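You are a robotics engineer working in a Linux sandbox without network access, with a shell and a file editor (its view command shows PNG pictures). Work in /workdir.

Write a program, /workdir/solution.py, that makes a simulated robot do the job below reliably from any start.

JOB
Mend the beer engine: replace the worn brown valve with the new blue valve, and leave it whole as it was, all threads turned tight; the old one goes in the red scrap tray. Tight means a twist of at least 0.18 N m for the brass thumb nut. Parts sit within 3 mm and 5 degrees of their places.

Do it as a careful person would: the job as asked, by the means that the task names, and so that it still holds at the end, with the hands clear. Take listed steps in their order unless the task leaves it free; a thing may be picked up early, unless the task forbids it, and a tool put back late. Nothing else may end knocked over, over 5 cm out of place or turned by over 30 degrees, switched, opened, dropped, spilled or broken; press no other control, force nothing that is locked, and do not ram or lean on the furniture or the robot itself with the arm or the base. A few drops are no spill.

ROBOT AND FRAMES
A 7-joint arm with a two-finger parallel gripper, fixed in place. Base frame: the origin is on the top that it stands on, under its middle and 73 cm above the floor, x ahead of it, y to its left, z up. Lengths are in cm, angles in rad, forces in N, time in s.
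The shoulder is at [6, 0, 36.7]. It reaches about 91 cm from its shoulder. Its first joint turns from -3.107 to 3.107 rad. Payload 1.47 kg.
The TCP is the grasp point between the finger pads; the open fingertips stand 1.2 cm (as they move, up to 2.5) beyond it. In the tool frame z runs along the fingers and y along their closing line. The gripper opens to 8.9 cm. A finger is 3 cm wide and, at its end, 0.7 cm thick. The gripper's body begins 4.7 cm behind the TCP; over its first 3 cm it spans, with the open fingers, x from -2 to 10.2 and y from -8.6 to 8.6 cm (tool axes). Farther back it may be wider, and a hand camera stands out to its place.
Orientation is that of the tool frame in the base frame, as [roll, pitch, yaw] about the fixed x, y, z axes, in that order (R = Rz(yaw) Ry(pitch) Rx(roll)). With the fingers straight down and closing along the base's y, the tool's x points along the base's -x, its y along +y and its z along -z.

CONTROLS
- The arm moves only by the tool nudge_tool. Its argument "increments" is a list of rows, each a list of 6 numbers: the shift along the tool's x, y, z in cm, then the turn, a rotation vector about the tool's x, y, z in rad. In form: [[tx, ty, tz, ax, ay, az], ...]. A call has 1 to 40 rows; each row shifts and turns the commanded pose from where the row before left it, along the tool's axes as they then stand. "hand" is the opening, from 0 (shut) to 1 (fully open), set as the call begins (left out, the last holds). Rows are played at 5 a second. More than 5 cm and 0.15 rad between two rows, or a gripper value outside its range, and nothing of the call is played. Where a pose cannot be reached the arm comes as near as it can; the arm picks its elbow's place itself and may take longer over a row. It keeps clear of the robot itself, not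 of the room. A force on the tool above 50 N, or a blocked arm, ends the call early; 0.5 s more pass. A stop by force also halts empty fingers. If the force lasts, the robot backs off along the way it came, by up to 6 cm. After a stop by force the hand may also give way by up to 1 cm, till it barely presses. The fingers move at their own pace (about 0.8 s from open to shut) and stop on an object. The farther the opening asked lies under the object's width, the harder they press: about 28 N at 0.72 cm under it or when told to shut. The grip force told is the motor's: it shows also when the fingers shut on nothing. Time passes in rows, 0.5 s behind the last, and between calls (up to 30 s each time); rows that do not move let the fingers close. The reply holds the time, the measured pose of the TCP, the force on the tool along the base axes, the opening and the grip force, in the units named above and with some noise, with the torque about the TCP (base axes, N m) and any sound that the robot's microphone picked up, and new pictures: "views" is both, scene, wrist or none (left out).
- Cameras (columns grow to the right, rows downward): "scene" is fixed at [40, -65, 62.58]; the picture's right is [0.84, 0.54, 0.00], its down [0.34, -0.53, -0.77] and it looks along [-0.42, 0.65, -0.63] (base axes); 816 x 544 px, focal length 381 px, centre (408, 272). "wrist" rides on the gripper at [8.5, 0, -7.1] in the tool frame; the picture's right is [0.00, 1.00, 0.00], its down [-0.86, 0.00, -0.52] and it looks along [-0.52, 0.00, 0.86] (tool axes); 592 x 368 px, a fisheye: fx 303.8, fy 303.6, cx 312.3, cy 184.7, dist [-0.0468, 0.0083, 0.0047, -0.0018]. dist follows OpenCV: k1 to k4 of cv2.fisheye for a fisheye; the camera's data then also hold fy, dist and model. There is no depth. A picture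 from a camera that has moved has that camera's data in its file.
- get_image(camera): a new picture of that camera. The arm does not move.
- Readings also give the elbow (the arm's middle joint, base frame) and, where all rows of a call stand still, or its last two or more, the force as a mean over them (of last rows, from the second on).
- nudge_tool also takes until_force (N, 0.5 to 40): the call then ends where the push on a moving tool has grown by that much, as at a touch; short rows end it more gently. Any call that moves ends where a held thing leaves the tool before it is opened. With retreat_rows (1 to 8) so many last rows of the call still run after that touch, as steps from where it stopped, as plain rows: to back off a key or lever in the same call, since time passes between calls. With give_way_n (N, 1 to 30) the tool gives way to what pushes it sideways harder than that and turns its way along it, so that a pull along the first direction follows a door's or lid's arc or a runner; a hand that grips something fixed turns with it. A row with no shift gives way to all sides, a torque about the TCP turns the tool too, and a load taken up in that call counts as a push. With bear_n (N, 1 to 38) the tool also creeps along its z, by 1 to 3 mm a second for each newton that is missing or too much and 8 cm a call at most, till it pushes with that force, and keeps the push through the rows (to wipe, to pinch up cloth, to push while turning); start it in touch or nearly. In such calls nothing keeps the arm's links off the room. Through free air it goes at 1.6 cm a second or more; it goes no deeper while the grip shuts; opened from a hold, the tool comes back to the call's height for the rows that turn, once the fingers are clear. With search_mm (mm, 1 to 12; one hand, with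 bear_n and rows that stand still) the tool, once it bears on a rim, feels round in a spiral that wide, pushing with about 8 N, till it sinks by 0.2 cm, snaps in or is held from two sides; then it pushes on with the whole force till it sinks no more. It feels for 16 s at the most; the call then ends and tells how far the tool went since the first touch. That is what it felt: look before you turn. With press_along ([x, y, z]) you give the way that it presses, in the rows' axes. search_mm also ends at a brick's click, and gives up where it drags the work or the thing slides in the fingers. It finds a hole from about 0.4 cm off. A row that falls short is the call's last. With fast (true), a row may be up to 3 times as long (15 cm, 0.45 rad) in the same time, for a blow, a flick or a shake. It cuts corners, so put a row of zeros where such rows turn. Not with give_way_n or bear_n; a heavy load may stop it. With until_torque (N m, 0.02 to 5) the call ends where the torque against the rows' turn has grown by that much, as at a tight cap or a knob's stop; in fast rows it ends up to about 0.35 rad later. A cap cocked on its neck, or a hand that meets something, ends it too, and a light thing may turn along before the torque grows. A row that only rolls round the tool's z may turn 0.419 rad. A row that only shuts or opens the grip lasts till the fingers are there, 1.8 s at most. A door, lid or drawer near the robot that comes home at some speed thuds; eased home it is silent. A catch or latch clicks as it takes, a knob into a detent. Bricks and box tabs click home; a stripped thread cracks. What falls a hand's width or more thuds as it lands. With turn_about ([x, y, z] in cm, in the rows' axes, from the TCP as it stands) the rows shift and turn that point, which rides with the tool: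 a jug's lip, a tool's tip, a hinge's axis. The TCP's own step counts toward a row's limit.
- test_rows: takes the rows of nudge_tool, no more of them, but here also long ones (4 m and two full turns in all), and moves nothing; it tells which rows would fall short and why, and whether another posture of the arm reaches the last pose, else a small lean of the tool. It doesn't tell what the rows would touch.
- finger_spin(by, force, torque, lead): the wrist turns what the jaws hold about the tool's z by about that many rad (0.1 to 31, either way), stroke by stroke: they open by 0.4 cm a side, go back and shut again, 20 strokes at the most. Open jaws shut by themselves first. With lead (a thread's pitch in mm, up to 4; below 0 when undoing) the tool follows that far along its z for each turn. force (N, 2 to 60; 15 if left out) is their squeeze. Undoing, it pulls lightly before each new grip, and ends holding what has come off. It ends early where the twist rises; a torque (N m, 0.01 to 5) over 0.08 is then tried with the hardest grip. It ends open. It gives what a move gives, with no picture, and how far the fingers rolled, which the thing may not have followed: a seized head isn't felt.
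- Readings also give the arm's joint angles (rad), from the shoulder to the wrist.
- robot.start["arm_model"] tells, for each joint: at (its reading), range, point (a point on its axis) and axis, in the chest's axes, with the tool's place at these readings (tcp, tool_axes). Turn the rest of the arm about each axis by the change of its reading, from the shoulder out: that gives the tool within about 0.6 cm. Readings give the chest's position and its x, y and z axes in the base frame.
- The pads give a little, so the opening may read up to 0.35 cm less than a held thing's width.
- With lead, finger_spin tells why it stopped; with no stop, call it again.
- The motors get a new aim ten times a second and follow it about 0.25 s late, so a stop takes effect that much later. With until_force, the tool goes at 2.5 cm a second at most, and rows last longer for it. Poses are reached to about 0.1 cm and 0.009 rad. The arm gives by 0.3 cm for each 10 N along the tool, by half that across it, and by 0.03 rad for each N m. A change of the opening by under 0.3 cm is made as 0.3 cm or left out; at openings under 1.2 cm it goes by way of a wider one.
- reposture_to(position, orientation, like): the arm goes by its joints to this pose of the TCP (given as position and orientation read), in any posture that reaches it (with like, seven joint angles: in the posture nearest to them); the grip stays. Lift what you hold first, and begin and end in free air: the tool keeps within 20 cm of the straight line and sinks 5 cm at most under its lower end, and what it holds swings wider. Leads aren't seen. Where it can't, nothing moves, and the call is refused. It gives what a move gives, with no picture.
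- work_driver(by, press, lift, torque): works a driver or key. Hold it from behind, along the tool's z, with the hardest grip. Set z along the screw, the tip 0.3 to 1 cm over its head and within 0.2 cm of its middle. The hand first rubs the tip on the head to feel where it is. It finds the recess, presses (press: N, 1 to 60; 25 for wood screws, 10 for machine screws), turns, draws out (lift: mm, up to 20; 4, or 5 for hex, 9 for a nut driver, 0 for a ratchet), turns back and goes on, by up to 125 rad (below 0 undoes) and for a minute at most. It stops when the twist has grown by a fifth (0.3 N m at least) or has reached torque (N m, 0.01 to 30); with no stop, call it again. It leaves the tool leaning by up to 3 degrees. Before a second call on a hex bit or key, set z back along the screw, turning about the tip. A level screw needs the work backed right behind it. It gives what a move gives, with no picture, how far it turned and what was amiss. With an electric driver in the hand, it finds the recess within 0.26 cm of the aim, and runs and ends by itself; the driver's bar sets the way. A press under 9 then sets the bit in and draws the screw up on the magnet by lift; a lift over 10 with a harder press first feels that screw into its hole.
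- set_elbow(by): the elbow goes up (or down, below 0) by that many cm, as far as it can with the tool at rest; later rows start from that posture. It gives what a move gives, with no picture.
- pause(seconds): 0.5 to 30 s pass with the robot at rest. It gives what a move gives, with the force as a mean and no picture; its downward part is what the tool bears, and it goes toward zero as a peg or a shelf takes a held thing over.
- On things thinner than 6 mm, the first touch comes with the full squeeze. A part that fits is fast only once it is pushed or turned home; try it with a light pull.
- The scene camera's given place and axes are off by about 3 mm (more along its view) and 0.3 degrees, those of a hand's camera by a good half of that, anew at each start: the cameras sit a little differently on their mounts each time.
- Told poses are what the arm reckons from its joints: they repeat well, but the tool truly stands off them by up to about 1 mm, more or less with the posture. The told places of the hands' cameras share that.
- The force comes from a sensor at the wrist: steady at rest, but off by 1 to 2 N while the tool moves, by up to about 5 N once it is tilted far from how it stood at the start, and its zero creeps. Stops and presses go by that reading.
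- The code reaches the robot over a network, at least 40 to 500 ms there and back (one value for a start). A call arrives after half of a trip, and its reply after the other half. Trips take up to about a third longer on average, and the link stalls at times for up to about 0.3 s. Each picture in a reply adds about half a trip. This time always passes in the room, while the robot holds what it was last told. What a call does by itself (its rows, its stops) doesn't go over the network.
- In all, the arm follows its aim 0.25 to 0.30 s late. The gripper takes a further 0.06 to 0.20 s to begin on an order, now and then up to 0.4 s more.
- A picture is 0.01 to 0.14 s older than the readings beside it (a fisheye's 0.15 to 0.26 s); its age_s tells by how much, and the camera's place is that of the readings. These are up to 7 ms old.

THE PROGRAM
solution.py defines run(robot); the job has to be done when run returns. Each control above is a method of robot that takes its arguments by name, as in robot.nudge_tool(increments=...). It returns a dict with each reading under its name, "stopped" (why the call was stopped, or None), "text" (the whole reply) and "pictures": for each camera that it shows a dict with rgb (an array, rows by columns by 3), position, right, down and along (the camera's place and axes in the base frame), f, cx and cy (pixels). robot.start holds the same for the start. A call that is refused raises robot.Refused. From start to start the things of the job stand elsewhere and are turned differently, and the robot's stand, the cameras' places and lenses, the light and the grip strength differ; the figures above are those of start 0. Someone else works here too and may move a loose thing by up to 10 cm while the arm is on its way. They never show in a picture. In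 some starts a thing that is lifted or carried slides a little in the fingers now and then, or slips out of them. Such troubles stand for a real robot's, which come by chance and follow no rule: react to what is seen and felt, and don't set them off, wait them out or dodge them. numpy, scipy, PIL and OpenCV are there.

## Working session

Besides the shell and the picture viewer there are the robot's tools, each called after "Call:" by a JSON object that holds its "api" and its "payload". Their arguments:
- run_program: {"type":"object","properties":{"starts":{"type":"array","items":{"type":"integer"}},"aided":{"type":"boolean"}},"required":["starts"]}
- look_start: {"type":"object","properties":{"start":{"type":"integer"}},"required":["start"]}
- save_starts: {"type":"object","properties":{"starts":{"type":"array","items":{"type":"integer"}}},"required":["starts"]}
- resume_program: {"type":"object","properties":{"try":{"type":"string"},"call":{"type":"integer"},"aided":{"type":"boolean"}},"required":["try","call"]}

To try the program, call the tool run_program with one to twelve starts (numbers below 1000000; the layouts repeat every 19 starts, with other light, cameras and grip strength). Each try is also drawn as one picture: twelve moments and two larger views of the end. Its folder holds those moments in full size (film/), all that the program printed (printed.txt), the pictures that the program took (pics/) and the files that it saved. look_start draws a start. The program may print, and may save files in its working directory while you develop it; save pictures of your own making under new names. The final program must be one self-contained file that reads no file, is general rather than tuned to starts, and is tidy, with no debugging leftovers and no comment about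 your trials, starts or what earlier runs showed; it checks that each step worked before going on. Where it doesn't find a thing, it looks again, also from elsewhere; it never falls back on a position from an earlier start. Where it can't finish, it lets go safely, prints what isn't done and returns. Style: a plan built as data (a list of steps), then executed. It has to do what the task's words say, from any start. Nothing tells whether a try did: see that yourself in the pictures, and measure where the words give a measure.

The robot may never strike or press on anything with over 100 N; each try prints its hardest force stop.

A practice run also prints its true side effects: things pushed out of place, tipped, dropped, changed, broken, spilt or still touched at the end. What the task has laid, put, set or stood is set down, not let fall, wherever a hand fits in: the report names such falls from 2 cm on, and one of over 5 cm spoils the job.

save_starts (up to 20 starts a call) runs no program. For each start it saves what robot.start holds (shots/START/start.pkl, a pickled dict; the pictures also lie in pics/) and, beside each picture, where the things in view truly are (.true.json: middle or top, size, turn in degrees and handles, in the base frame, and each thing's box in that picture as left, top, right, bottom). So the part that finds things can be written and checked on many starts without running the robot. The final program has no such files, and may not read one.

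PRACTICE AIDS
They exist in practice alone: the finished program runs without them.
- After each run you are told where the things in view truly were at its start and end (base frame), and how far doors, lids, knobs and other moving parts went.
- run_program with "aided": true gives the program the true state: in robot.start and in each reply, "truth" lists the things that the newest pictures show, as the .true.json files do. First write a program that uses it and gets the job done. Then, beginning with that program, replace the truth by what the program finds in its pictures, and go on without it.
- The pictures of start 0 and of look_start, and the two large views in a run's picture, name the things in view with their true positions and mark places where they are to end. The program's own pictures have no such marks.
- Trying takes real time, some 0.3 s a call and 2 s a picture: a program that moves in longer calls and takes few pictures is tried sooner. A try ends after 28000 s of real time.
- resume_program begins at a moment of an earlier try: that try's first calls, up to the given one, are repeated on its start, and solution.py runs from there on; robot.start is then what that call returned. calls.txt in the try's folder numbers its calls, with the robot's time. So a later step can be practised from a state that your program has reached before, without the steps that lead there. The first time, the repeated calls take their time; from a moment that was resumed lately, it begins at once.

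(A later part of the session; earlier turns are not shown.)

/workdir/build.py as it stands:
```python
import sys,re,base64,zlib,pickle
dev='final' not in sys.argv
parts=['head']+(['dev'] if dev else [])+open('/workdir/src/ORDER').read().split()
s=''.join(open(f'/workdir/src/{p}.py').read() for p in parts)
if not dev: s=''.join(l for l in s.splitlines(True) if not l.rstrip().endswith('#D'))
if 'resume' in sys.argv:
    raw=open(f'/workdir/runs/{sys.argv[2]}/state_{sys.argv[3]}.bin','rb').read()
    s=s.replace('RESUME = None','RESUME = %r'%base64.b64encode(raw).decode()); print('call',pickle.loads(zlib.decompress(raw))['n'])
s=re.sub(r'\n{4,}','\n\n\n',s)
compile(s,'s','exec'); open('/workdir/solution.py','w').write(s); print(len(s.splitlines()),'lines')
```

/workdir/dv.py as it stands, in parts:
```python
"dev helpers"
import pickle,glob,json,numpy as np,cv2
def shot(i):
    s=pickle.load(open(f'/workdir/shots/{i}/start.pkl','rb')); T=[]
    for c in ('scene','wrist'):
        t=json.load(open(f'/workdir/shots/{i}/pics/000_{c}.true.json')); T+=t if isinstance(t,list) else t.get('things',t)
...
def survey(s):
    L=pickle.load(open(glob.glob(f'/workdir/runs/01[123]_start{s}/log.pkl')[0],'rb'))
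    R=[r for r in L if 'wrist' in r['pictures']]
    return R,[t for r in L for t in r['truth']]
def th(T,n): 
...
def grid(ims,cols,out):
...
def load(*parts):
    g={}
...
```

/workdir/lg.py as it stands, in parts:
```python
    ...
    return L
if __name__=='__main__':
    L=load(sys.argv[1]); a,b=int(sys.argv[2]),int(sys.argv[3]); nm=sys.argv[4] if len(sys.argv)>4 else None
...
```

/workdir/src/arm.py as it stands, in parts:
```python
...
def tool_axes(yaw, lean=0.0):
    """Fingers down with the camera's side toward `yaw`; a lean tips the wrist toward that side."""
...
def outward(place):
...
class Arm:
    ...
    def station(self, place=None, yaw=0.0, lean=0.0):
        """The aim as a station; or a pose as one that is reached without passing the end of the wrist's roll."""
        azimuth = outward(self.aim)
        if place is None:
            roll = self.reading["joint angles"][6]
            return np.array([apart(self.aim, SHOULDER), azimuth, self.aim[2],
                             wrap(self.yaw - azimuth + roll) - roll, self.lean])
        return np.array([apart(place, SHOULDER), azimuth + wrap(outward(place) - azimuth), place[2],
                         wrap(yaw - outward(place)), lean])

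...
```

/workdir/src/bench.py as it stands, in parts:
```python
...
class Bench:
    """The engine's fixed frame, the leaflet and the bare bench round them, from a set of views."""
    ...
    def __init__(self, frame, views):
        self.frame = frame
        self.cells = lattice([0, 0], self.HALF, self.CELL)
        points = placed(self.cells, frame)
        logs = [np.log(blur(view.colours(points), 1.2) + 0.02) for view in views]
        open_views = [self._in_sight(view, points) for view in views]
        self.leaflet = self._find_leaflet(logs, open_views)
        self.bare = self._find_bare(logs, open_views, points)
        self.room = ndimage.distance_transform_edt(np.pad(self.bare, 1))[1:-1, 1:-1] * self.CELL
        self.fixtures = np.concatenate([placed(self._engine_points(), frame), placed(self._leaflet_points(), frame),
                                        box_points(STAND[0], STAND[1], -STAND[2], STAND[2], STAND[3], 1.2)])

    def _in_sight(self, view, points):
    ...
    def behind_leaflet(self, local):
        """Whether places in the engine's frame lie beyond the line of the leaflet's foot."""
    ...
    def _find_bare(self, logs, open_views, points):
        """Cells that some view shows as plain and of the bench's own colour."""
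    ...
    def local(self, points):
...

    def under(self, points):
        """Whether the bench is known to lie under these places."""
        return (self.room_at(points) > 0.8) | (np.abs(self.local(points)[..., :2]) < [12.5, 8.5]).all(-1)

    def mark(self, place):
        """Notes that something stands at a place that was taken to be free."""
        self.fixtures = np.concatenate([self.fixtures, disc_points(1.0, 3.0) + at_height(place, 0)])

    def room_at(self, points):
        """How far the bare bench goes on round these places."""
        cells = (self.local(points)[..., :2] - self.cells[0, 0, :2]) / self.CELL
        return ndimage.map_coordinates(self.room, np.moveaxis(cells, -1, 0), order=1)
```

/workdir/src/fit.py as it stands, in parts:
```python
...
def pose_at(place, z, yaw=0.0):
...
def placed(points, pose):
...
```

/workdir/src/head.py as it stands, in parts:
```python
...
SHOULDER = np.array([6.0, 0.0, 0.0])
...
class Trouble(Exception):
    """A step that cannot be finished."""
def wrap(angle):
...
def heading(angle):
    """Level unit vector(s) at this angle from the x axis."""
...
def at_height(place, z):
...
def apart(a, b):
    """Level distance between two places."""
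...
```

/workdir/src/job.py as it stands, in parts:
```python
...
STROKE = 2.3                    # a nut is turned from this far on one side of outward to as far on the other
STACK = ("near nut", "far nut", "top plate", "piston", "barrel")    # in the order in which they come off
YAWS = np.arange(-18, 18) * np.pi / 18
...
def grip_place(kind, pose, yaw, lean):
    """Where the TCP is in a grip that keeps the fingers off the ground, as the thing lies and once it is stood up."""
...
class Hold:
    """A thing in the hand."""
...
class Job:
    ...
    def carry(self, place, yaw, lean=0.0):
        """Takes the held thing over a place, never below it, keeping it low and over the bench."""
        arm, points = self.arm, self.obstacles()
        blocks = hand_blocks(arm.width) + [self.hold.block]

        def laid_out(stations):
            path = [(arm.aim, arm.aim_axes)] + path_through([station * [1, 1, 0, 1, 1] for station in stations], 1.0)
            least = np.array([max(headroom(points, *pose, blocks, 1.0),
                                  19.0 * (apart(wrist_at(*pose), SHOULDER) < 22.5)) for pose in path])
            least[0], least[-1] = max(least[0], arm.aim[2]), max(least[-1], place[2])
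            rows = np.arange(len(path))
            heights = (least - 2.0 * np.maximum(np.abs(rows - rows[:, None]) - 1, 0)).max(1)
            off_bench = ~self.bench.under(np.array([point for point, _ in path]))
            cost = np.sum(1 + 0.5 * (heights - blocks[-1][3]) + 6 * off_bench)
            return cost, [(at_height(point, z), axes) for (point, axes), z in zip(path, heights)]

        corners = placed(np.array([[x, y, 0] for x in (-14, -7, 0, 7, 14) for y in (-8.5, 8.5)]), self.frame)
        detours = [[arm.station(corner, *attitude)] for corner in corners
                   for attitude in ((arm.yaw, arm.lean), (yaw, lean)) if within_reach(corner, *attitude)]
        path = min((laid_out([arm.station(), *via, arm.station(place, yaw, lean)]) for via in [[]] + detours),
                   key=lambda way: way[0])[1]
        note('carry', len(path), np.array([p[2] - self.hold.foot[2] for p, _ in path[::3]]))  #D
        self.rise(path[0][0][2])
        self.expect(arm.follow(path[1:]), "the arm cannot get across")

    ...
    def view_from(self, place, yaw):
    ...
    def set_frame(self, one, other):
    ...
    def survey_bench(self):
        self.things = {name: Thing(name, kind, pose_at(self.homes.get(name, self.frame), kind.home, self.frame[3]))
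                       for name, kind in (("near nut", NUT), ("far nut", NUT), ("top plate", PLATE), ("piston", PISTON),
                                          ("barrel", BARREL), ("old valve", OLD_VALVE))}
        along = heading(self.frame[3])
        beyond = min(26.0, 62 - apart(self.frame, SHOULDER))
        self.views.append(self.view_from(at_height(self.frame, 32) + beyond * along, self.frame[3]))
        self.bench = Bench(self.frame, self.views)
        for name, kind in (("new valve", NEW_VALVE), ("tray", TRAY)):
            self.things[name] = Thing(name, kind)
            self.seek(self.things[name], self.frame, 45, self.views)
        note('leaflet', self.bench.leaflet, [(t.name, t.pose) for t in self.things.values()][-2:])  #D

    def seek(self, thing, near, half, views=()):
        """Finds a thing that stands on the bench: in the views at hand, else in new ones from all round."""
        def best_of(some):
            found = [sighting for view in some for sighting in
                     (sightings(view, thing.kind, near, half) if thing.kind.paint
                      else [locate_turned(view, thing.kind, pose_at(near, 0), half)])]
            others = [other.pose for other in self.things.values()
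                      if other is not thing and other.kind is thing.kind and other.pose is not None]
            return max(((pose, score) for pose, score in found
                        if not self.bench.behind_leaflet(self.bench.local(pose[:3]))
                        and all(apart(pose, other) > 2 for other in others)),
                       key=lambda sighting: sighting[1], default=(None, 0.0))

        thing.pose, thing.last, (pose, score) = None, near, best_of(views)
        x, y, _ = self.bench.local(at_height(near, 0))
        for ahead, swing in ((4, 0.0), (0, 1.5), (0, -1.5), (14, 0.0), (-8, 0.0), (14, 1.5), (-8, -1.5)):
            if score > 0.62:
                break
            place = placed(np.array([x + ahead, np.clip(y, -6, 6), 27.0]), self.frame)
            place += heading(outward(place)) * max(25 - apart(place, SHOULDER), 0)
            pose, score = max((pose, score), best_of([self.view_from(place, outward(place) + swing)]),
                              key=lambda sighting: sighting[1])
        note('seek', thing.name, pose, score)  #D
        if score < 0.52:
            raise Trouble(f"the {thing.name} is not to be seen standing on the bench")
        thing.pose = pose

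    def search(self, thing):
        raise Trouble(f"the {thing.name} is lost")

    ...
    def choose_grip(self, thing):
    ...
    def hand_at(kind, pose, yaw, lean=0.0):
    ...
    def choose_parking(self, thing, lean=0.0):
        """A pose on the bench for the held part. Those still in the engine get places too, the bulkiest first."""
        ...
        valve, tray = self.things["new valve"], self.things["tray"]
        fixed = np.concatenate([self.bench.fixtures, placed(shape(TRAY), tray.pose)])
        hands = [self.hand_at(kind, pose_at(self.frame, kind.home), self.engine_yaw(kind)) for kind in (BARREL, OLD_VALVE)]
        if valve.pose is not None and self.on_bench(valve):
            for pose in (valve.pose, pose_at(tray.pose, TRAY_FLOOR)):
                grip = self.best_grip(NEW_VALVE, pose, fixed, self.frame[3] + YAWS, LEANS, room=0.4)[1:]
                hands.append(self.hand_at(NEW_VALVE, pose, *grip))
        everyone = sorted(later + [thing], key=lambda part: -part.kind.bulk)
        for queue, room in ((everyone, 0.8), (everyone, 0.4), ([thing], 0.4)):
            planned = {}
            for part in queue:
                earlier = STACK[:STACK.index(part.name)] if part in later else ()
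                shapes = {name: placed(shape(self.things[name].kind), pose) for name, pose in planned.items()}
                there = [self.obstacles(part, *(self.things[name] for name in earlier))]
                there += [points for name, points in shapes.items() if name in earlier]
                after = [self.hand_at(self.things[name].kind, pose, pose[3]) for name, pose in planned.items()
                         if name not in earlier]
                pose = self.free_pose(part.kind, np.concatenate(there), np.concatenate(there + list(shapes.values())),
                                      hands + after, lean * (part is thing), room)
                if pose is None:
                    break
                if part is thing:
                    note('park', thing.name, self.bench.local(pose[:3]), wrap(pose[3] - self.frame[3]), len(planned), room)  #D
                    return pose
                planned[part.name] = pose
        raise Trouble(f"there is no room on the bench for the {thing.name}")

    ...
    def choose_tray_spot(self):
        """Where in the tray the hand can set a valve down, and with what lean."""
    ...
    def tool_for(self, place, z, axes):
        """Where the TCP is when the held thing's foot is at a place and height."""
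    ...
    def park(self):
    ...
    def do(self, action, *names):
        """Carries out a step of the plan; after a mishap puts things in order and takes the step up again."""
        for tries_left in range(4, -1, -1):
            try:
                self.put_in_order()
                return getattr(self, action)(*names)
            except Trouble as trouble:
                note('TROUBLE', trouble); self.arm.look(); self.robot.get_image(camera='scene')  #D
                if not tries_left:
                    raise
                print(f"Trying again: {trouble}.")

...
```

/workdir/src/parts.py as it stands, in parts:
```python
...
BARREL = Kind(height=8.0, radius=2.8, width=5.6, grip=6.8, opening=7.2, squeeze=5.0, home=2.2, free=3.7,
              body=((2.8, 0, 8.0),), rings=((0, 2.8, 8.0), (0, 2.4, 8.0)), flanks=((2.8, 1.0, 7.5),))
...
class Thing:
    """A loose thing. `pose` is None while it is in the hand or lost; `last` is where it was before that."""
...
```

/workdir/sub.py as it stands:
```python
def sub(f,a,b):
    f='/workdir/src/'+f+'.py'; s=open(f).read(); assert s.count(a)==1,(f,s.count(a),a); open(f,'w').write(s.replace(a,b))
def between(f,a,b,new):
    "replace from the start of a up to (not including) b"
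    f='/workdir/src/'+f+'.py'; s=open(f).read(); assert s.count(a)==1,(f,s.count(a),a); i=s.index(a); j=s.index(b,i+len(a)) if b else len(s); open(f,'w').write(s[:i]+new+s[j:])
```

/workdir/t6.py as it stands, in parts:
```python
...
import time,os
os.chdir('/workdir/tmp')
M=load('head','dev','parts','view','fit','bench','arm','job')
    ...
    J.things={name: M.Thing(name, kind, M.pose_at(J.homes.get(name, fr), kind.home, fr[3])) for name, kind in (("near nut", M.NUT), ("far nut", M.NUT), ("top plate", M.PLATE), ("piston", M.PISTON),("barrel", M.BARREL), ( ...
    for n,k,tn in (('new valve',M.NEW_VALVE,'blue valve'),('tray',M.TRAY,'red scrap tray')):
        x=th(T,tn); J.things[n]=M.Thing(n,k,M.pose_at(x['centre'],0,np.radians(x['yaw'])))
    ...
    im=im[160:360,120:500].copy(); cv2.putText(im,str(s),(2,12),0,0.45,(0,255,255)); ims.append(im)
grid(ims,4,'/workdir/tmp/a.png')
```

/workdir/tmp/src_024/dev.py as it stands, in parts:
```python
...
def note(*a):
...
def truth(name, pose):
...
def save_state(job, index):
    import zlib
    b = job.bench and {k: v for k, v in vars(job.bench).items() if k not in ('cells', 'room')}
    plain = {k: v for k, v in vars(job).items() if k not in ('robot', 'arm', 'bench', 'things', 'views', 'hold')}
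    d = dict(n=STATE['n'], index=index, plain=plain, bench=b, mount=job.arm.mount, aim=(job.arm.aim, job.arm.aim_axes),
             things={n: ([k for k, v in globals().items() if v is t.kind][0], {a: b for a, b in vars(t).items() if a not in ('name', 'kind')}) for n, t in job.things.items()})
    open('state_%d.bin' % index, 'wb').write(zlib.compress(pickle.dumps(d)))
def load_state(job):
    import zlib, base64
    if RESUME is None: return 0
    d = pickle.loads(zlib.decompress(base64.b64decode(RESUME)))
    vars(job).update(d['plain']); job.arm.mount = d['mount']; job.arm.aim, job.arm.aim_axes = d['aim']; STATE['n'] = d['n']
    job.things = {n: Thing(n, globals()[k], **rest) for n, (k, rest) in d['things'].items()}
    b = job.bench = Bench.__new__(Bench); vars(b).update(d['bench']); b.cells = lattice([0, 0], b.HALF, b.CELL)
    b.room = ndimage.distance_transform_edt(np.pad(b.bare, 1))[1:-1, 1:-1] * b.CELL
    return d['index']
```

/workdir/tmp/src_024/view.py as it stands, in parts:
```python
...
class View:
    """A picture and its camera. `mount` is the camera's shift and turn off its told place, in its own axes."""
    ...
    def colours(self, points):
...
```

```bash
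cd /workdir && cat > t8.py <<'E'
from dv import *
import time,os,sys
os.chdir('/workdir/tmp')
M=load('head','dev','parts','view','fit','bench','arm','job')
np.set_printoptions(precision=1,suppress=True,linewidth=200)
from scipy.spatial.transform import Rotation
class R0: start=shot(0)[0]
def make(s):
    R,T=survey(s); t=th(T,'top plate'); e=M.heading(np.radians(t['yaw']))*4.6; c=np.array(t['centre'])
    J=M.Job(R0); J.set_frame(c+e,c-e); fr=J.frame
    V=[M.View(r['pictures']['wrist']) for r in R[0:6]]
    J.bench=B=M.Bench(fr,V)
    J.things={name: M.Thing(name, kind, M.pose_at(J.homes.get(name, fr), kind.home, fr[3])) for name, kind in (("near nut", M.NUT), ("far nut", M.NUT), ("top plate", M.PLATE), ("piston", M.PISTON),("barrel", M.BARREL), ("old valve", M.OLD_VALVE))}
    for n,k,tn in (('new valve',M.NEW_VALVE,'blue valve'),('tray',M.TRAY,'red scrap tray')):
        x=th(T,tn); J.things[n]=M.Thing(n,k,M.pose_at(x['centre'],0,np.radians(x['yaw'])))
    return J,V
def put(J,place,yaw,lean,w):
    a=J.arm; a.aim,a.aim_axes=place,M.tool_axes(yaw,lean)
    a.reading=dict(position=place,orientation=Rotation.from_matrix(a.aim_axes).as_euler('xyz'),width=w,grasp_force=20,**{'joint angles':[0]*6+[-M.wrap(yaw-M.outward(place))]})
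if __name__=='__main__':
  ims=[]
  for s in map(int,sys.argv[1:]):
    J,V=make(s); B=J.bench; fr=J.frame; paths=[]
    def follow(path,rest=0,**k):
        paths[-1]+=path; J.arm.aim,J.arm.aim_axes=path[-1]; return True
    J.arm.follow=follow
    def go(x,frm,yaw0,to,z,yaw1,l0=0,l1=0):
        p=M.grip_place(x.kind,frm,yaw0,l0); put(J,p,yaw0,l0,x.kind.width)
        J.hold=M.Hold(x,(frm[:3]-p)@J.arm.aim_axes,l0); x.pose=None
        if to is None: to=J.choose_parking(x,l0); yaw1=to[3]
        paths.append([(p,0)]); t0=time.time()
        J.carry(J.tool_for(to,z,M.tool_axes(yaw1,l1)),yaw1,l1); x.pose=to
        print(s,x.name,'%.1fs'%(time.time()-t0),np.array([q[2] for q,_ in paths[-1][::2]])-J.hold.foot[2])
    for n in M.STACK:
        x=J.things[n]; go(x,M.pose_at(x.pose,x.kind.free),fr[3],None,2,0)
    x=J.things['old valve']; x.pose=None; to,l=J.choose_tray_spot(); go(x,M.pose_at(fr,3.6),fr[3]+.24,to,2.4,to[3],0,l)
    x=J.things['new valve']; y,l=J.choose_grip(x)
    if l: go(x,x.pose,y,None,2,0,l,l); y,l=J.choose_grip(x)
    go(x,x.pose,y,M.pose_at(fr,2),4.4,fr[3]+.24)
    x=J.things['barrel']; go(x,x.pose,J.choose_grip(x)[0],M.pose_at(fr,2.2),5.9,fr[3])
    im=(V[0].colours(M.placed(B.cells,fr))[...,::-1]**0.8*255).astype(np.uint8)
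    im=cv2.resize(np.ascontiguousarray(np.rot90(im)),None,fx=2.5,fy=2.5)
    def px(p): q=B.local(p); return (int((q[0]+45)/.33*2.5),int((45-q[1])/.33*2.5))
    for k,P in enumerate(paths):
        for p,_ in P: cv2.circle(im,px(p),1,[(0,255,255),(0,200,255),(0,0,0),(255,0,255),(255,255,255),(0,0,255),(255,0,0),(0,255,0),(0,255,0)][k],-1)
    im=im[200:480,150:650].copy(); cv2.putText(im,str(s),(2,12),0,0.45,(0,255,255)); ims.append(im)
  grid(ims,3,'/workdir/tmp/a.png')
E
python3 t8.py 0 5 17 3 10 15 2>&1 | cut -c1-170
```

```text
0 near nut 0.7s [13.3 14.8 14.8 13.7 13.4 12.2  9.6  5.6  2. ]
0 far nut 0.6s [13.3 14.8 14.8 14.8 13.4 12.2  9.6  7.4  5.4]
0 top plate 0.6s [15.1 16.4 16.4 16.4 16.4 12.4 11.   9.1  5.1  4.8  4.8  4.8  4.8  4.8  4.8  4.8  3.6]
0 piston 0.5s [10.9 12.2 12.2 12.2 12.2  8.2  4.2  3.9  2. ]
0 barrel 0.4s [3.7 6.4 6.4 6.4 6.4 4.6 4.6 3.9 2. ]
0 old valve 0.5s [ 3.6  6.5  9.4 12.8 14.8 14.8 14.8 12.8  8.8  4.8  4.8  2.8]
0 new valve 0.7s [0.  2.2 2.9 2.9 5.1 5.1 4.6 4.7 4.8 4.8 4.8 4.8 2.9 4.9 4.9 4.9 2.9]
0 new valve 0.5s [0.  2.  2.  2.  2.  2.  2.  3.9 6.  8.  8.  6.  6. ]
0 barrel 0.4s [0.  2.  3.9 4.6 4.6 4.9 6.4 6.4 6.4]
5 near nut 0.4s [13.3 15.3 16.3 16.4 16.4 16.3 12.7 10.4  8.9  8.9  8.9  7.4  7.4  3.4  2.   2. ]
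5 far nut 0.4s [13.3 14.8 14.8 14.8 11.4  7.4  3.4  2. ]
5 top plate 0.4s [15.1 16.4 16.4 16.4 15.2 12.6 10.7  6.7]
5 piston 0.3s [10.9 12.2 12.2 12.2 12.2  8.2  4.4  4.4  4.4  3.2  4.2  3.2  2.6  2.6]
5 barrel 0.4s [3.7 6.4 6.4 6.4 6.4 4.4 4.7 4.7 4.7 4.7 4.6 5.3 5.3 5.3 5.3 5.3 4.4 4.4 4.4 4.4 2. ]
5 old valve 0.4s [3.6 6.  6.  6.  6.  4.  3.9 3.6 3.6 3.6 3.6 3.6 3.6 3.6 3.6 3.5 4.8 4.8 4.8 2.8 2.4]
5 new valve 0.4s [0.  2.5 4.9 8.9 8.9 8.9 8.9 8.9 4.9 4.4 4.4 4.4 4.4 6.  6.  6.  6.  6. ]
5 barrel 0.4s [0.  2.  2.  2.  2.  3.5 4.6 5.3 5.3 5.3 5.3 4.6 4.7 4.7 4.7 4.7 4.4 4.9 6.4 6.4 6.4]
17 near nut 0.8s [13.3 14.8 14.8 15.2 15.2 13.4 10.4  8.9  8.9  8.9  8.9  7.4  7.4  3.4  2.   2.   2.   2.   2.   2. ]
17 far nut 0.7s [13.3 14.8 14.8 14.8 13.4 12.7 10.4  8.6  7.4  5.4]
17 top plate 0.6s [15.1 16.4 16.4 16.4 15.2 13.6 11.   9.1  5.1  2.6  2.6  2. ]
17 piston 0.5s [10.9 12.2 12.2 12.2 12.2  8.2  4.2  2. ]
17 barrel 0.5s [3.7 6.4 6.4 6.4 6.4 4.4 4.7 4.7 4.7 6.6 6.6 4.6 4.2 2.6 2.6 2. ]
17 old valve 0.7s [3.6 6.  6.  6.  6.  4.4 4.4 4.4 3.6 3.6 3.6 3.6 5.4 5.4 6.  8.  8.  8.  4.8 4.8 2.8 2.4]
17 new valve 0.5s [0.  2.6 4.  8.  8.  8.  8.  6.  6. ]
17 barrel 0.5s [0.  2.  2.6 2.6 2.6 4.2 6.6 6.6 4.7 4.7 4.7 3.9 4.9 6.4 6.4 6.4]
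3 near nut 0.8s [13.3 14.8 14.8 14.8 13.4 11.4  7.4  4.4  3.2  2. ]
3 far nut 0.7s [13.3 14.8 14.8 14.8 13.4  9.4  5.4  2.6  2. ]
3 top plate 0.7s [15.1 16.4 16.4 16.4 16.4 12.4 11.   9.1  7.1  4.2  4.2  2.6  2.6  2.6]
3 piston 0.6s [10.9 12.2 12.2 12.2 12.2  8.2  4.2  2. ]
3 barrel 0.6s [ 3.7  6.5  9.4 12.8 14.8 14.8 10.8  6.8  4.7  2.6]
3 old valve 0.7s [ 3.6  5.8  8.8 12.8 12.8 12.8 10.2  8.   8.   4.4  4.4  2.4  2.4  4.8  4.8  4.8  4.8]
3 new valve 0.6s [ 0.   2.6  4.   8.  10.  10.  10.  10.2 10.2  8.2  6. ]
3 barrel 0.5s [ 0.   2.6  4.7  6.8 10.8 14.8 14.8 12.8]
10 near nut 0.6s [13.3 14.8 15.2 15.2 15.2 12.7 10.4 10.4 10.4  9.6  9.6  8.9  4.9  2. ]
10 far nut 0.6s [13.3 14.8 14.8 15.2 13.4 12.2 10.4  8.6  7.4  7.4  7.4  3.4]
10 top plate 0.5s [15.1 16.4 16.4 16.4 16.4 12.4 10.2  9.1  7.1  4.2  4.2  2.6  2.6  2.6  2. ]
10 piston 0.5s [10.9 12.2 12.2 12.2 12.2  8.2  4.2  2. ]
10 barrel 0.5s [ 3.7  6.5  9.2 12.  14.8 14.8 14.8 14.8 10.8  6.8  4.7  2.7  2.6  2.6  2.6]
10 old valve 0.6s [ 3.6  6.   6.2 10.2 10.2 10.2  8.   6.   8.   8.   4.   4.8  4.8  4.8  4.8]
10 new valve 0.5s [0.  2.  2.6 2.6 4.2 6.  6.  6.  6. ]
10 barrel 0.5s [ 0.   2.   2.6  2.6  2.6  4.7  4.8  8.8 12.8 14.8 14.8 14.8]
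15 near nut 0.7s [13.3 14.8 14.8 14.8 13.4 11.4  7.4  4.7]
15 far nut 0.6s [13.3 14.8 14.8 14.8 13.4 12.7 10.4  8.6  7.4  7.4  7.4  5.4  2.   2. ]
15 top plate 0.5s [15.1 16.4 16.4 16.4 16.4 12.4 11.   9.1  5.1  2.6  2. ]
15 piston 0.4s [10.9 12.2 12.2 12.2 12.2  8.2  4.2]
15 barrel 0.5s [ 3.7  6.3  8.9 11.5 14.8 14.8 14.8 10.8  6.8  4.7  2. ]
15 old valve 0.5s [3.6 6.  6.  8.  8.  8.  4.  6.  8.  8.  4.4 4.4 4.8 4.8 4.8 4.8 2.4]
15 new valve 0.5s [ 0.   2.   3.9  4.   6.   8.2 10.2 10.2  8.2  6. ]
15 barrel 0.5s [ 0.   2.   3.9  4.8  8.8 12.8 14.8 14.8 12.8]
```

```bash
cd /workdir && python3 - <<'E'
from sub import *
sub('job','cost = np.sum(1 + 0.5 * (heights - blocks[-1][3]) + 6 * off_bench)','cost = np.sum(1 + ((heights - blocks[-1][3]) / 3) ** 2 + 8 * off_bench)')
sub('job','for x in (-14, -7, 0, 7, 14) for y in (-8.5, 8.5)]','for x in (-14, -7, 0, 7, 14) for y in (-11, -7, 7, 11)]')
E
python3 t8.py 0 5 17 3 10 15 2>&1 | cut -c1-170 | grep -E 'barrel|valve'
```

```text
0 barrel 1.0s [3.7 6.4 6.4 6.4 6.4 4.6 4.7 4.7 3.9]
0 old valve 1.2s [3.6 6.  6.  6.  6.  4.  3.9 3.6 3.6 2.  4.  8.  8.  6.  4.8 4.8 4.8 4.8 2.4]
0 new valve 1.5s [0.  2.2 4.7 4.7 4.6 4.6 4.5 2.9 2.9 5.  5.  5.  3.4 3.4 2.2 2.2 2.2 2.2]
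0 new valve 1.1s [ 0.   2.   3.9  2.6  4.   6.   8.2 10.2  8.2  6. ]
0 barrel 1.0s [0.  2.  3.9 4.7 4.6 4.9 6.4 6.4 6.4]
5 barrel 0.9s [3.7 6.4 6.4 6.4 6.4 4.2 6.6 6.6 6.6 6.6 6.6 4.2 3.5 3.5 5.3 5.9 7.9 7.9 4.8 4.8 4.8 4.8 4.8 4.8 2.8 2. ]
5 old valve 0.9s [3.6 6.  6.  6.  8.  8.  6.  8.  8.  8.  6.  2.6 3.5 3.5 3.5 4.8 4.8 4.8 2.8 2.4]
5 new valve 0.9s [0.  2.9 6.9 8.9 6.9 6.7 6.7 4.7 4.4 4.4 4.4 4.4 4.4 3.9 6.  6.  6.  6.  6. ]
5 barrel 0.9s [ 0.   2.   2.   2.   2.   2.   3.5  3.5  3.5  3.5  3.5  3.5  4.4  4.4  4.4  4.4  4.4  4.4  6.8 10.8 14.8 14.8 10.8]
17 barrel 1.0s [3.7 6.4 6.4 6.4 6.4 4.4 6.6 6.6 6.6 6.6 4.7 4.2 2.6 2.6 2. ]
17 old valve 1.4s [3.6 6.  6.  6.  6.  6.  8.  8.  8.  8.  6.  5.4 8.  8.  8.  8.  8.  8.  4.8 4.8 2.4]
17 new valve 1.1s [0.  2.6 4.  8.  8.  8.  8.  6.  6. ]
17 barrel 1.0s [0.  2.  2.6 2.6 2.6 4.2 6.6 6.6 6.6 6.6 4.7 4.9 6.4 6.4 6.4]
3 barrel 1.0s [ 3.7  6.4  6.4  7.5 11.5 13.5 13.5 11.5  7.5]
3 old valve 1.4s [ 3.6  6.   6.   8.   8.  10.  10.   8.   8.   6.   4.4  4.4  4.8  4.8  4.8  4.8]
3 new valve 1.1s [ 0.   2.6  4.   8.   8.  10.  10.  10.  10.   8.9  6.7  6.   6. ]
3 barrel 1.0s [ 0.   2.5  5.   7.5 11.5 13.5 13.5 11.5  7.5  6.4  6.4]
10 barrel 1.0s [ 3.7  6.4  6.4  7.5 11.5 13.5 13.5 11.5  7.5  4.7  2.7  2.6  2.6  2.6]
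10 old valve 1.1s [ 3.6  6.   6.   6.7  8.9 11.5 11.5  7.5  4.7  3.5  3.5  3.5  2.8  4.8  4.8  4.8  4.8]
10 new valve 0.9s [0.  2.  2.6 2.6 4.2 6.  6.  6.  6. ]
10 barrel 0.9s [ 0.   2.   2.6  2.6  2.6  4.7  5.5  9.5 13.5 13.5 13.5  9.5  6.4  6.4]
15 barrel 1.0s [ 3.7  6.3  8.9 11.5 14.8 14.8 14.8 10.8  6.8  4.7  2. ]
15 old valve 1.2s [3.6 6.  6.  8.  8.  8.  8.  8.  8.  4.4 4.4 4.8 4.8 4.8 4.8 2.4]
15 new valve 1.1s [0.  2.6 3.9 3.9 3.9 3.9 2.  3.9 6.  8.  8.  8.  6.  6. ]
15 barrel 1.0s [ 0.   2.   3.9  4.8  8.8 12.8 14.8 14.8 12.8]
```

View /workdir/tmp/a.png

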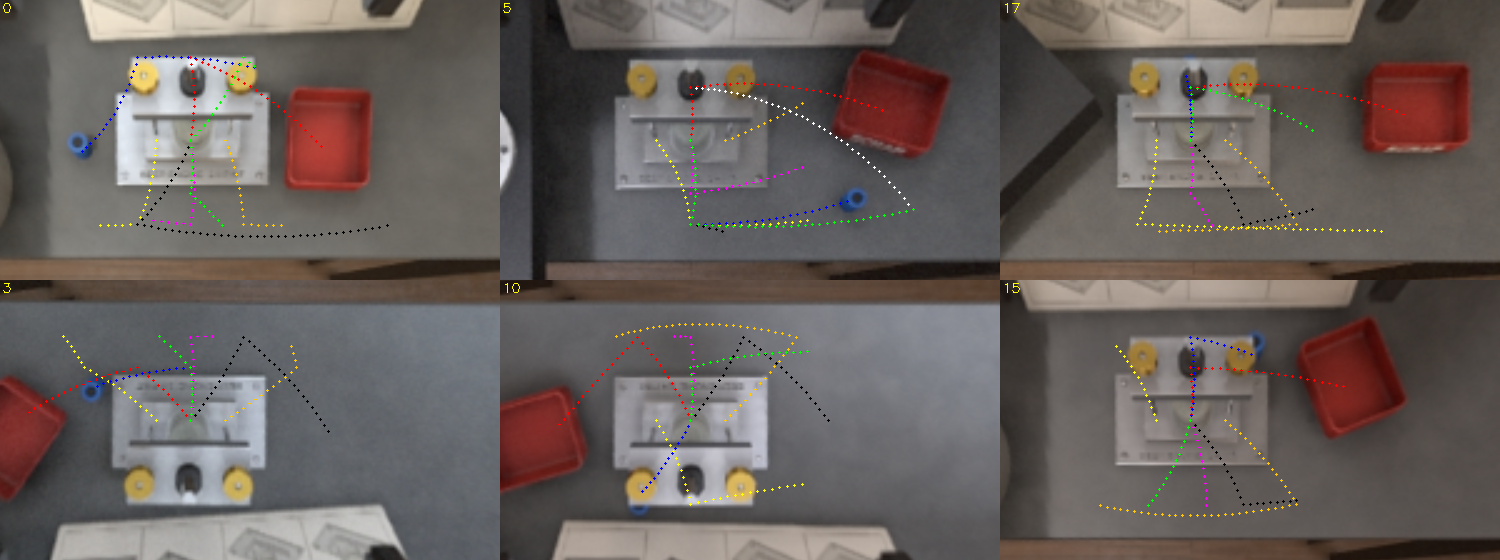

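```bash
cd /workdir && python3 - <<'E'
from sub import *
between('bench','    def under(self, points):','    def mark(','')
between('bench','    def room_at(self, points):',None,'''    def _read(self, chart, points):
        cells = (self.local(points)[..., :2] - self.cells[0, 0, :2]) / self.CELL
        return ndimage.map_coordinates(chart, np.moveaxis(cells, -1, 0), order=1)

    def room_at(self, points):
        """How far the bare bench goes on round these places."""
        return self._read(self.room, points)

    def edge_from(self, points):
        """How far these places are from where a thing might fall off the bench."""
        return self._read(self.inland, points)

''')
sub('bench','''        self.bare = self._find_bare(logs, open_views, points)
        self.room = ndimage.distance_transform_edt(np.pad(self.bare, 1))[1:-1, 1:-1] * self.CELL
''','''        bare = self._find_bare(logs, open_views, points)
        top = bare | self.behind_leaflet(self.cells) | (np.abs(self.cells[..., :2]) < [12.5, 8.5]).all(-1)
        self.room, self.inland = (ndimage.distance_transform_edt(np.pad(area, 1))[1:-1, 1:-1] * self.CELL
                                  for area in (bare, ndimage.binary_fill_holes(ndimage.binary_closing(top, iterations=4))))
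''')
sub('job','''            off_bench = ~self.bench.under(np.array([point for point, _ in path]))
''','''            near_edge = np.maximum(6 - self.bench.edge_from(np.array([point for point, _ in path])), 0)
''')
sub('job','+ 8 * off_bench)','+ 2 * near_edge)')
sub('job','''        for queue, room in ((everyone, 0.8), (everyone, 0.4), ([thing], 0.4)):''','''        lane = [self.hand_at(BARREL, pose_at(placed(np.array([0, y, 0]), self.frame), 5.5), self.frame[3])
                for y in (-7, 7) if later]
        for queue, room, ways in ((everyone, 0.8, lane), (everyone, 0.8, []), (everyone, 0.4, []), ([thing], 0.4, [])):''')
sub('job','hands + after, lean * (part is thing), room)','hands + ways + after, lean * (part is thing), room)')
sub('dev',"if k not in ('cells', 'room')}","if k not in ('cells',)}\n    if b: b['room'], b['inland'] = (np.round(np.minimum(b[k], 12) * 8).astype(np.uint8) for k in ('room', 'inland')); b['fixtures'] = b['fixtures'].astype(np.float32)")
sub('dev',"    b.room = ndimage.distance_transform_edt(np.pad(b.bare, 1))[1:-1, 1:-1] * b.CELL\n","    b.room, b.inland = b.room / 8, b.inland / 8\n")
E
python3 t8.py 0 5 17 3 10 15 1 2 4 6 7 8 9 11 12 13 14 16 18 2>&1 | cut -c1-150 | grep -E 'barrel|Error|Trouble' | awk 'NR%2==1'; grep -c "park.* 0.40" tmp/log.txt
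```

```text
0 barrel 0.9s [3.7 6.4 6.4 6.4 6.4 4.6 4.7 4.7 3.9]
5 barrel 1.0s [3.7 6.4 6.4 6.4 6.4 4.2 6.6 6.6 6.6 6.6 6.6 4.2 3.5 3.5 5.3 5.9 7.9 7.9 4.8 4.8 4.8 4.8 4.8 4.8 2.8 2. ]
17 barrel 1.1s [3.7 6.4 6.4 6.4 6.4 4.4 6.6 6.6 6.6 6.6 4.7 4.2 2.6 2.6 2. ]
3 barrel 1.0s [3.7 6.4 6.4 6.4 6.4 4.6 4.6 3.9 2. ]
10 barrel 0.9s [3.7 6.4 6.4 6.4 6.4 4.2 4.7 4.7 4.7 4.7 2.7 2.6 2.6 2.6]
15 barrel 1.0s [3.7 6.4 6.4 6.4 6.4 4.6 4.6 3.9 2. ]
1 barrel 0.9s [3.7 6.4 6.4 6.4 6.4 4.2 4.7 4.7 3.9]
2 barrel 0.9s [3.7 6.4 6.4 6.4 6.4 4.4 4.4 4.4 4.4 4.4 4.7 4.7 4.7 4.2 3.5 3.5 3.5 2. ]
4 barrel 0.7s [3.7 6.4 6.4 6.4 6.4 4.2 4.7 4.7 3.9 2. ]
6 barrel 0.9s [3.7 6.4 6.4 6.4 6.4 4.7 4.7 2. ]
7 barrel 0.8s [ 3.7  6.4  6.4  7.5 11.5 13.5 11.5  7.5  3.9]
8 barrel 0.9s [ 3.7  6.4  6.4  7.5 11.5 13.5 11.5  7.5  3.5]
9 barrel 1.3s [3.7 6.4 6.4 6.4 6.4 4.2 3.9 3.9 2.3 2.3 2.6 2.7 4.7 4.4 4.4 4.4 4.4 4.8 4.8 4.8 4.8 4.8 4.8 4.8 4.8 4.8 4.8 2.8 2. ]
11 barrel 0.9s [3.7 6.4 6.4 6.4 6.4 4.2 6.6 6.6 6.6 6.6 6.6 4.4 4.4 4.4 4.4 4.4 4.4 4.8 4.8 4.8 4.8 4.8 4.8 4.8 2.  2. ]
12 barrel 1.0s [3.7 6.4 6.4 6.4 6.4 4.2 4.7 4.7 3.9 2. ]
13 barrel 1.1s [3.7 6.4 6.4 6.4 6.4 4.4 6.6 6.6 6.6 6.6 4.7 4.2 2.6 2.6 2. ]
14 barrel 0.9s [3.7 6.4 6.4 6.4 6.4 4.2 3.9 3.9 2.3 3.9 3.9 4.7 4.7 2.6 2.6 2.6 2. ]
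16 barrel 1.3s [3.7 6.4 6.4 6.4 6.4 4.4 4.7 4.7 4.7 4.7 4.4 4.4 4.4 4.4 3.5 4.8 4.8]
18 barrel 0.8s [3.7 6.4 6.4 6.4 6.4 4.2 6.6 6.6 6.6 6.6 6.6 4.2 4.8 4.8 4.8 4.8 4.8 4.8 4.8 4.8 4.8 4.8 4.8 4.8 2.8]
0
```

View /workdir/tmp/a.png

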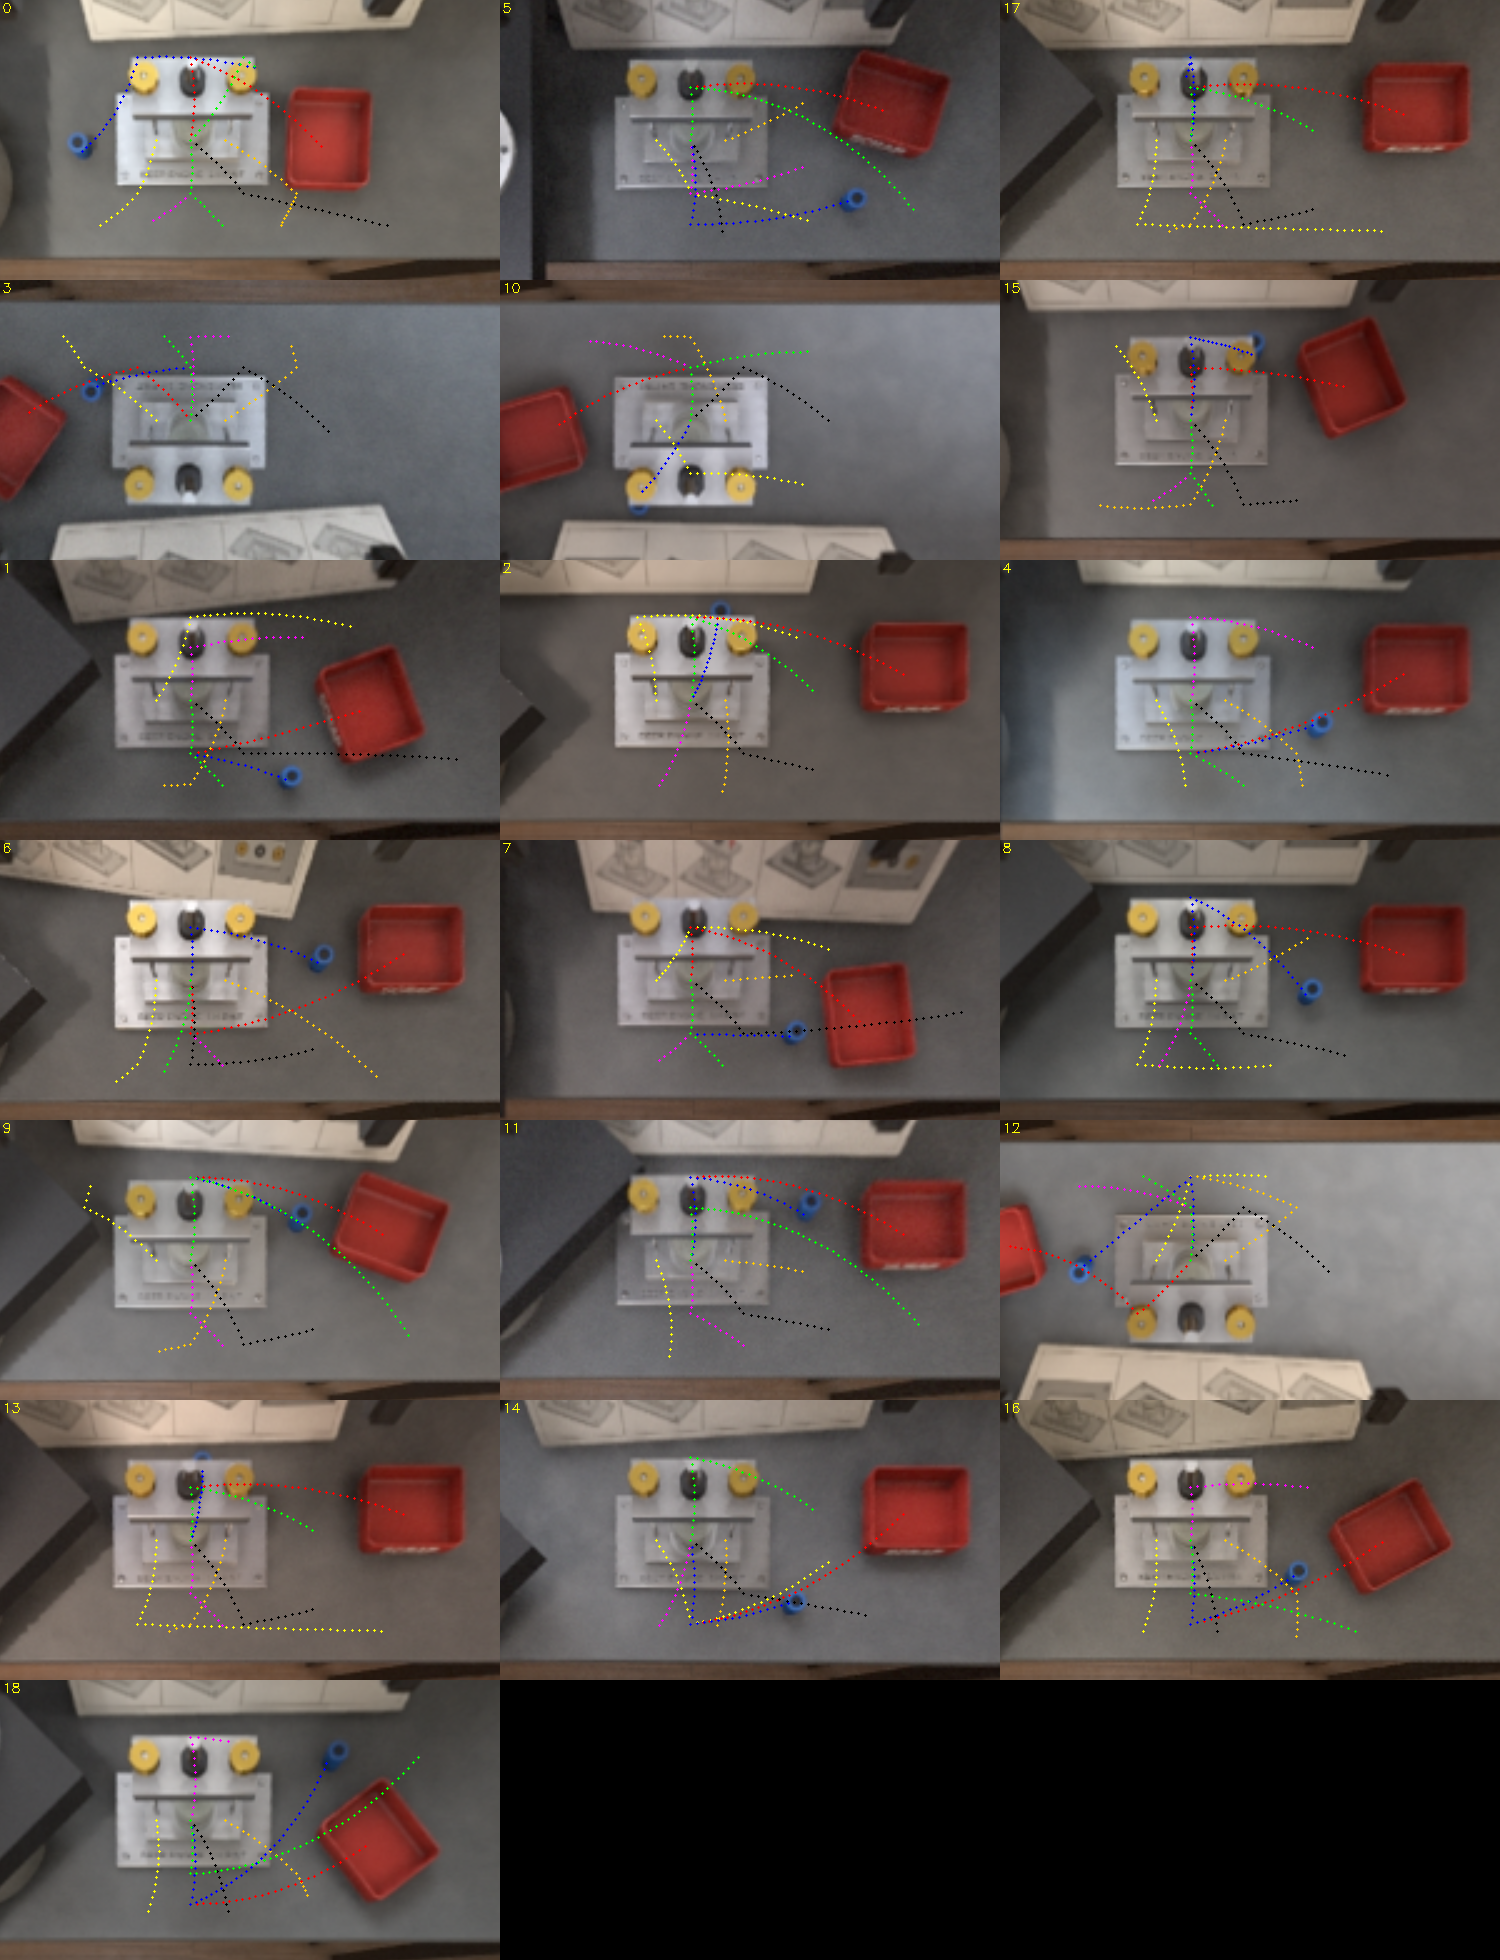

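```bash
cd /workdir && python3 - <<'E'
from sub import *
between('job','''        x, y, _ = self.bench.local(at_height(near, 0))
''',"        note('seek'",'''        for viewpoint in self.viewpoints(near):
            if score > 0.62:
                break
            pose, score = max((pose, score), best_of([self.view_from(*viewpoint)]), key=lambda sighting: sighting[1])
''')
sub('job','''    def seek(self, thing, near, half, views=()):''','''    def viewpoints(self, near):
        """(place, yaw) of the hand for looking at a place from several sides, and then at the bench round it."""
        x, y, _ = self.bench.local(at_height(near, 0))
        for ahead, swing in ((4, 0.0), (0, 1.7), (0, -1.7), (14, 0.0), (-8, 0.0), (14, 1.7), (-8, -1.7)):
            place = placed(np.array([x + ahead, np.clip(y, -6, 6), 27.0]), self.frame)
            reach = apart(place, SHOULDER)
            place += heading(outward(place)) * (np.clip(reach, 25, 62) - reach)
            yield place, outward(place) + swing

    def seek(self, thing, near, half, views=()):''')
sub('job','''        raise Trouble(f"the {thing.name} is lost")''','''        views = [self.view_from(*viewpoint) for viewpoint in list(self.viewpoints(thing.last))[:3]]
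        note('search', thing.name, thing.last, truth(thing.name, thing.last))  #D
        self.seek(thing, thing.last, 13, views)''')
sub('job','for tries_left in range(4, -1, -1):','for tries_left in range(2, -1, -1):')
E
python3 build.py
```

```text
1610 lines
```

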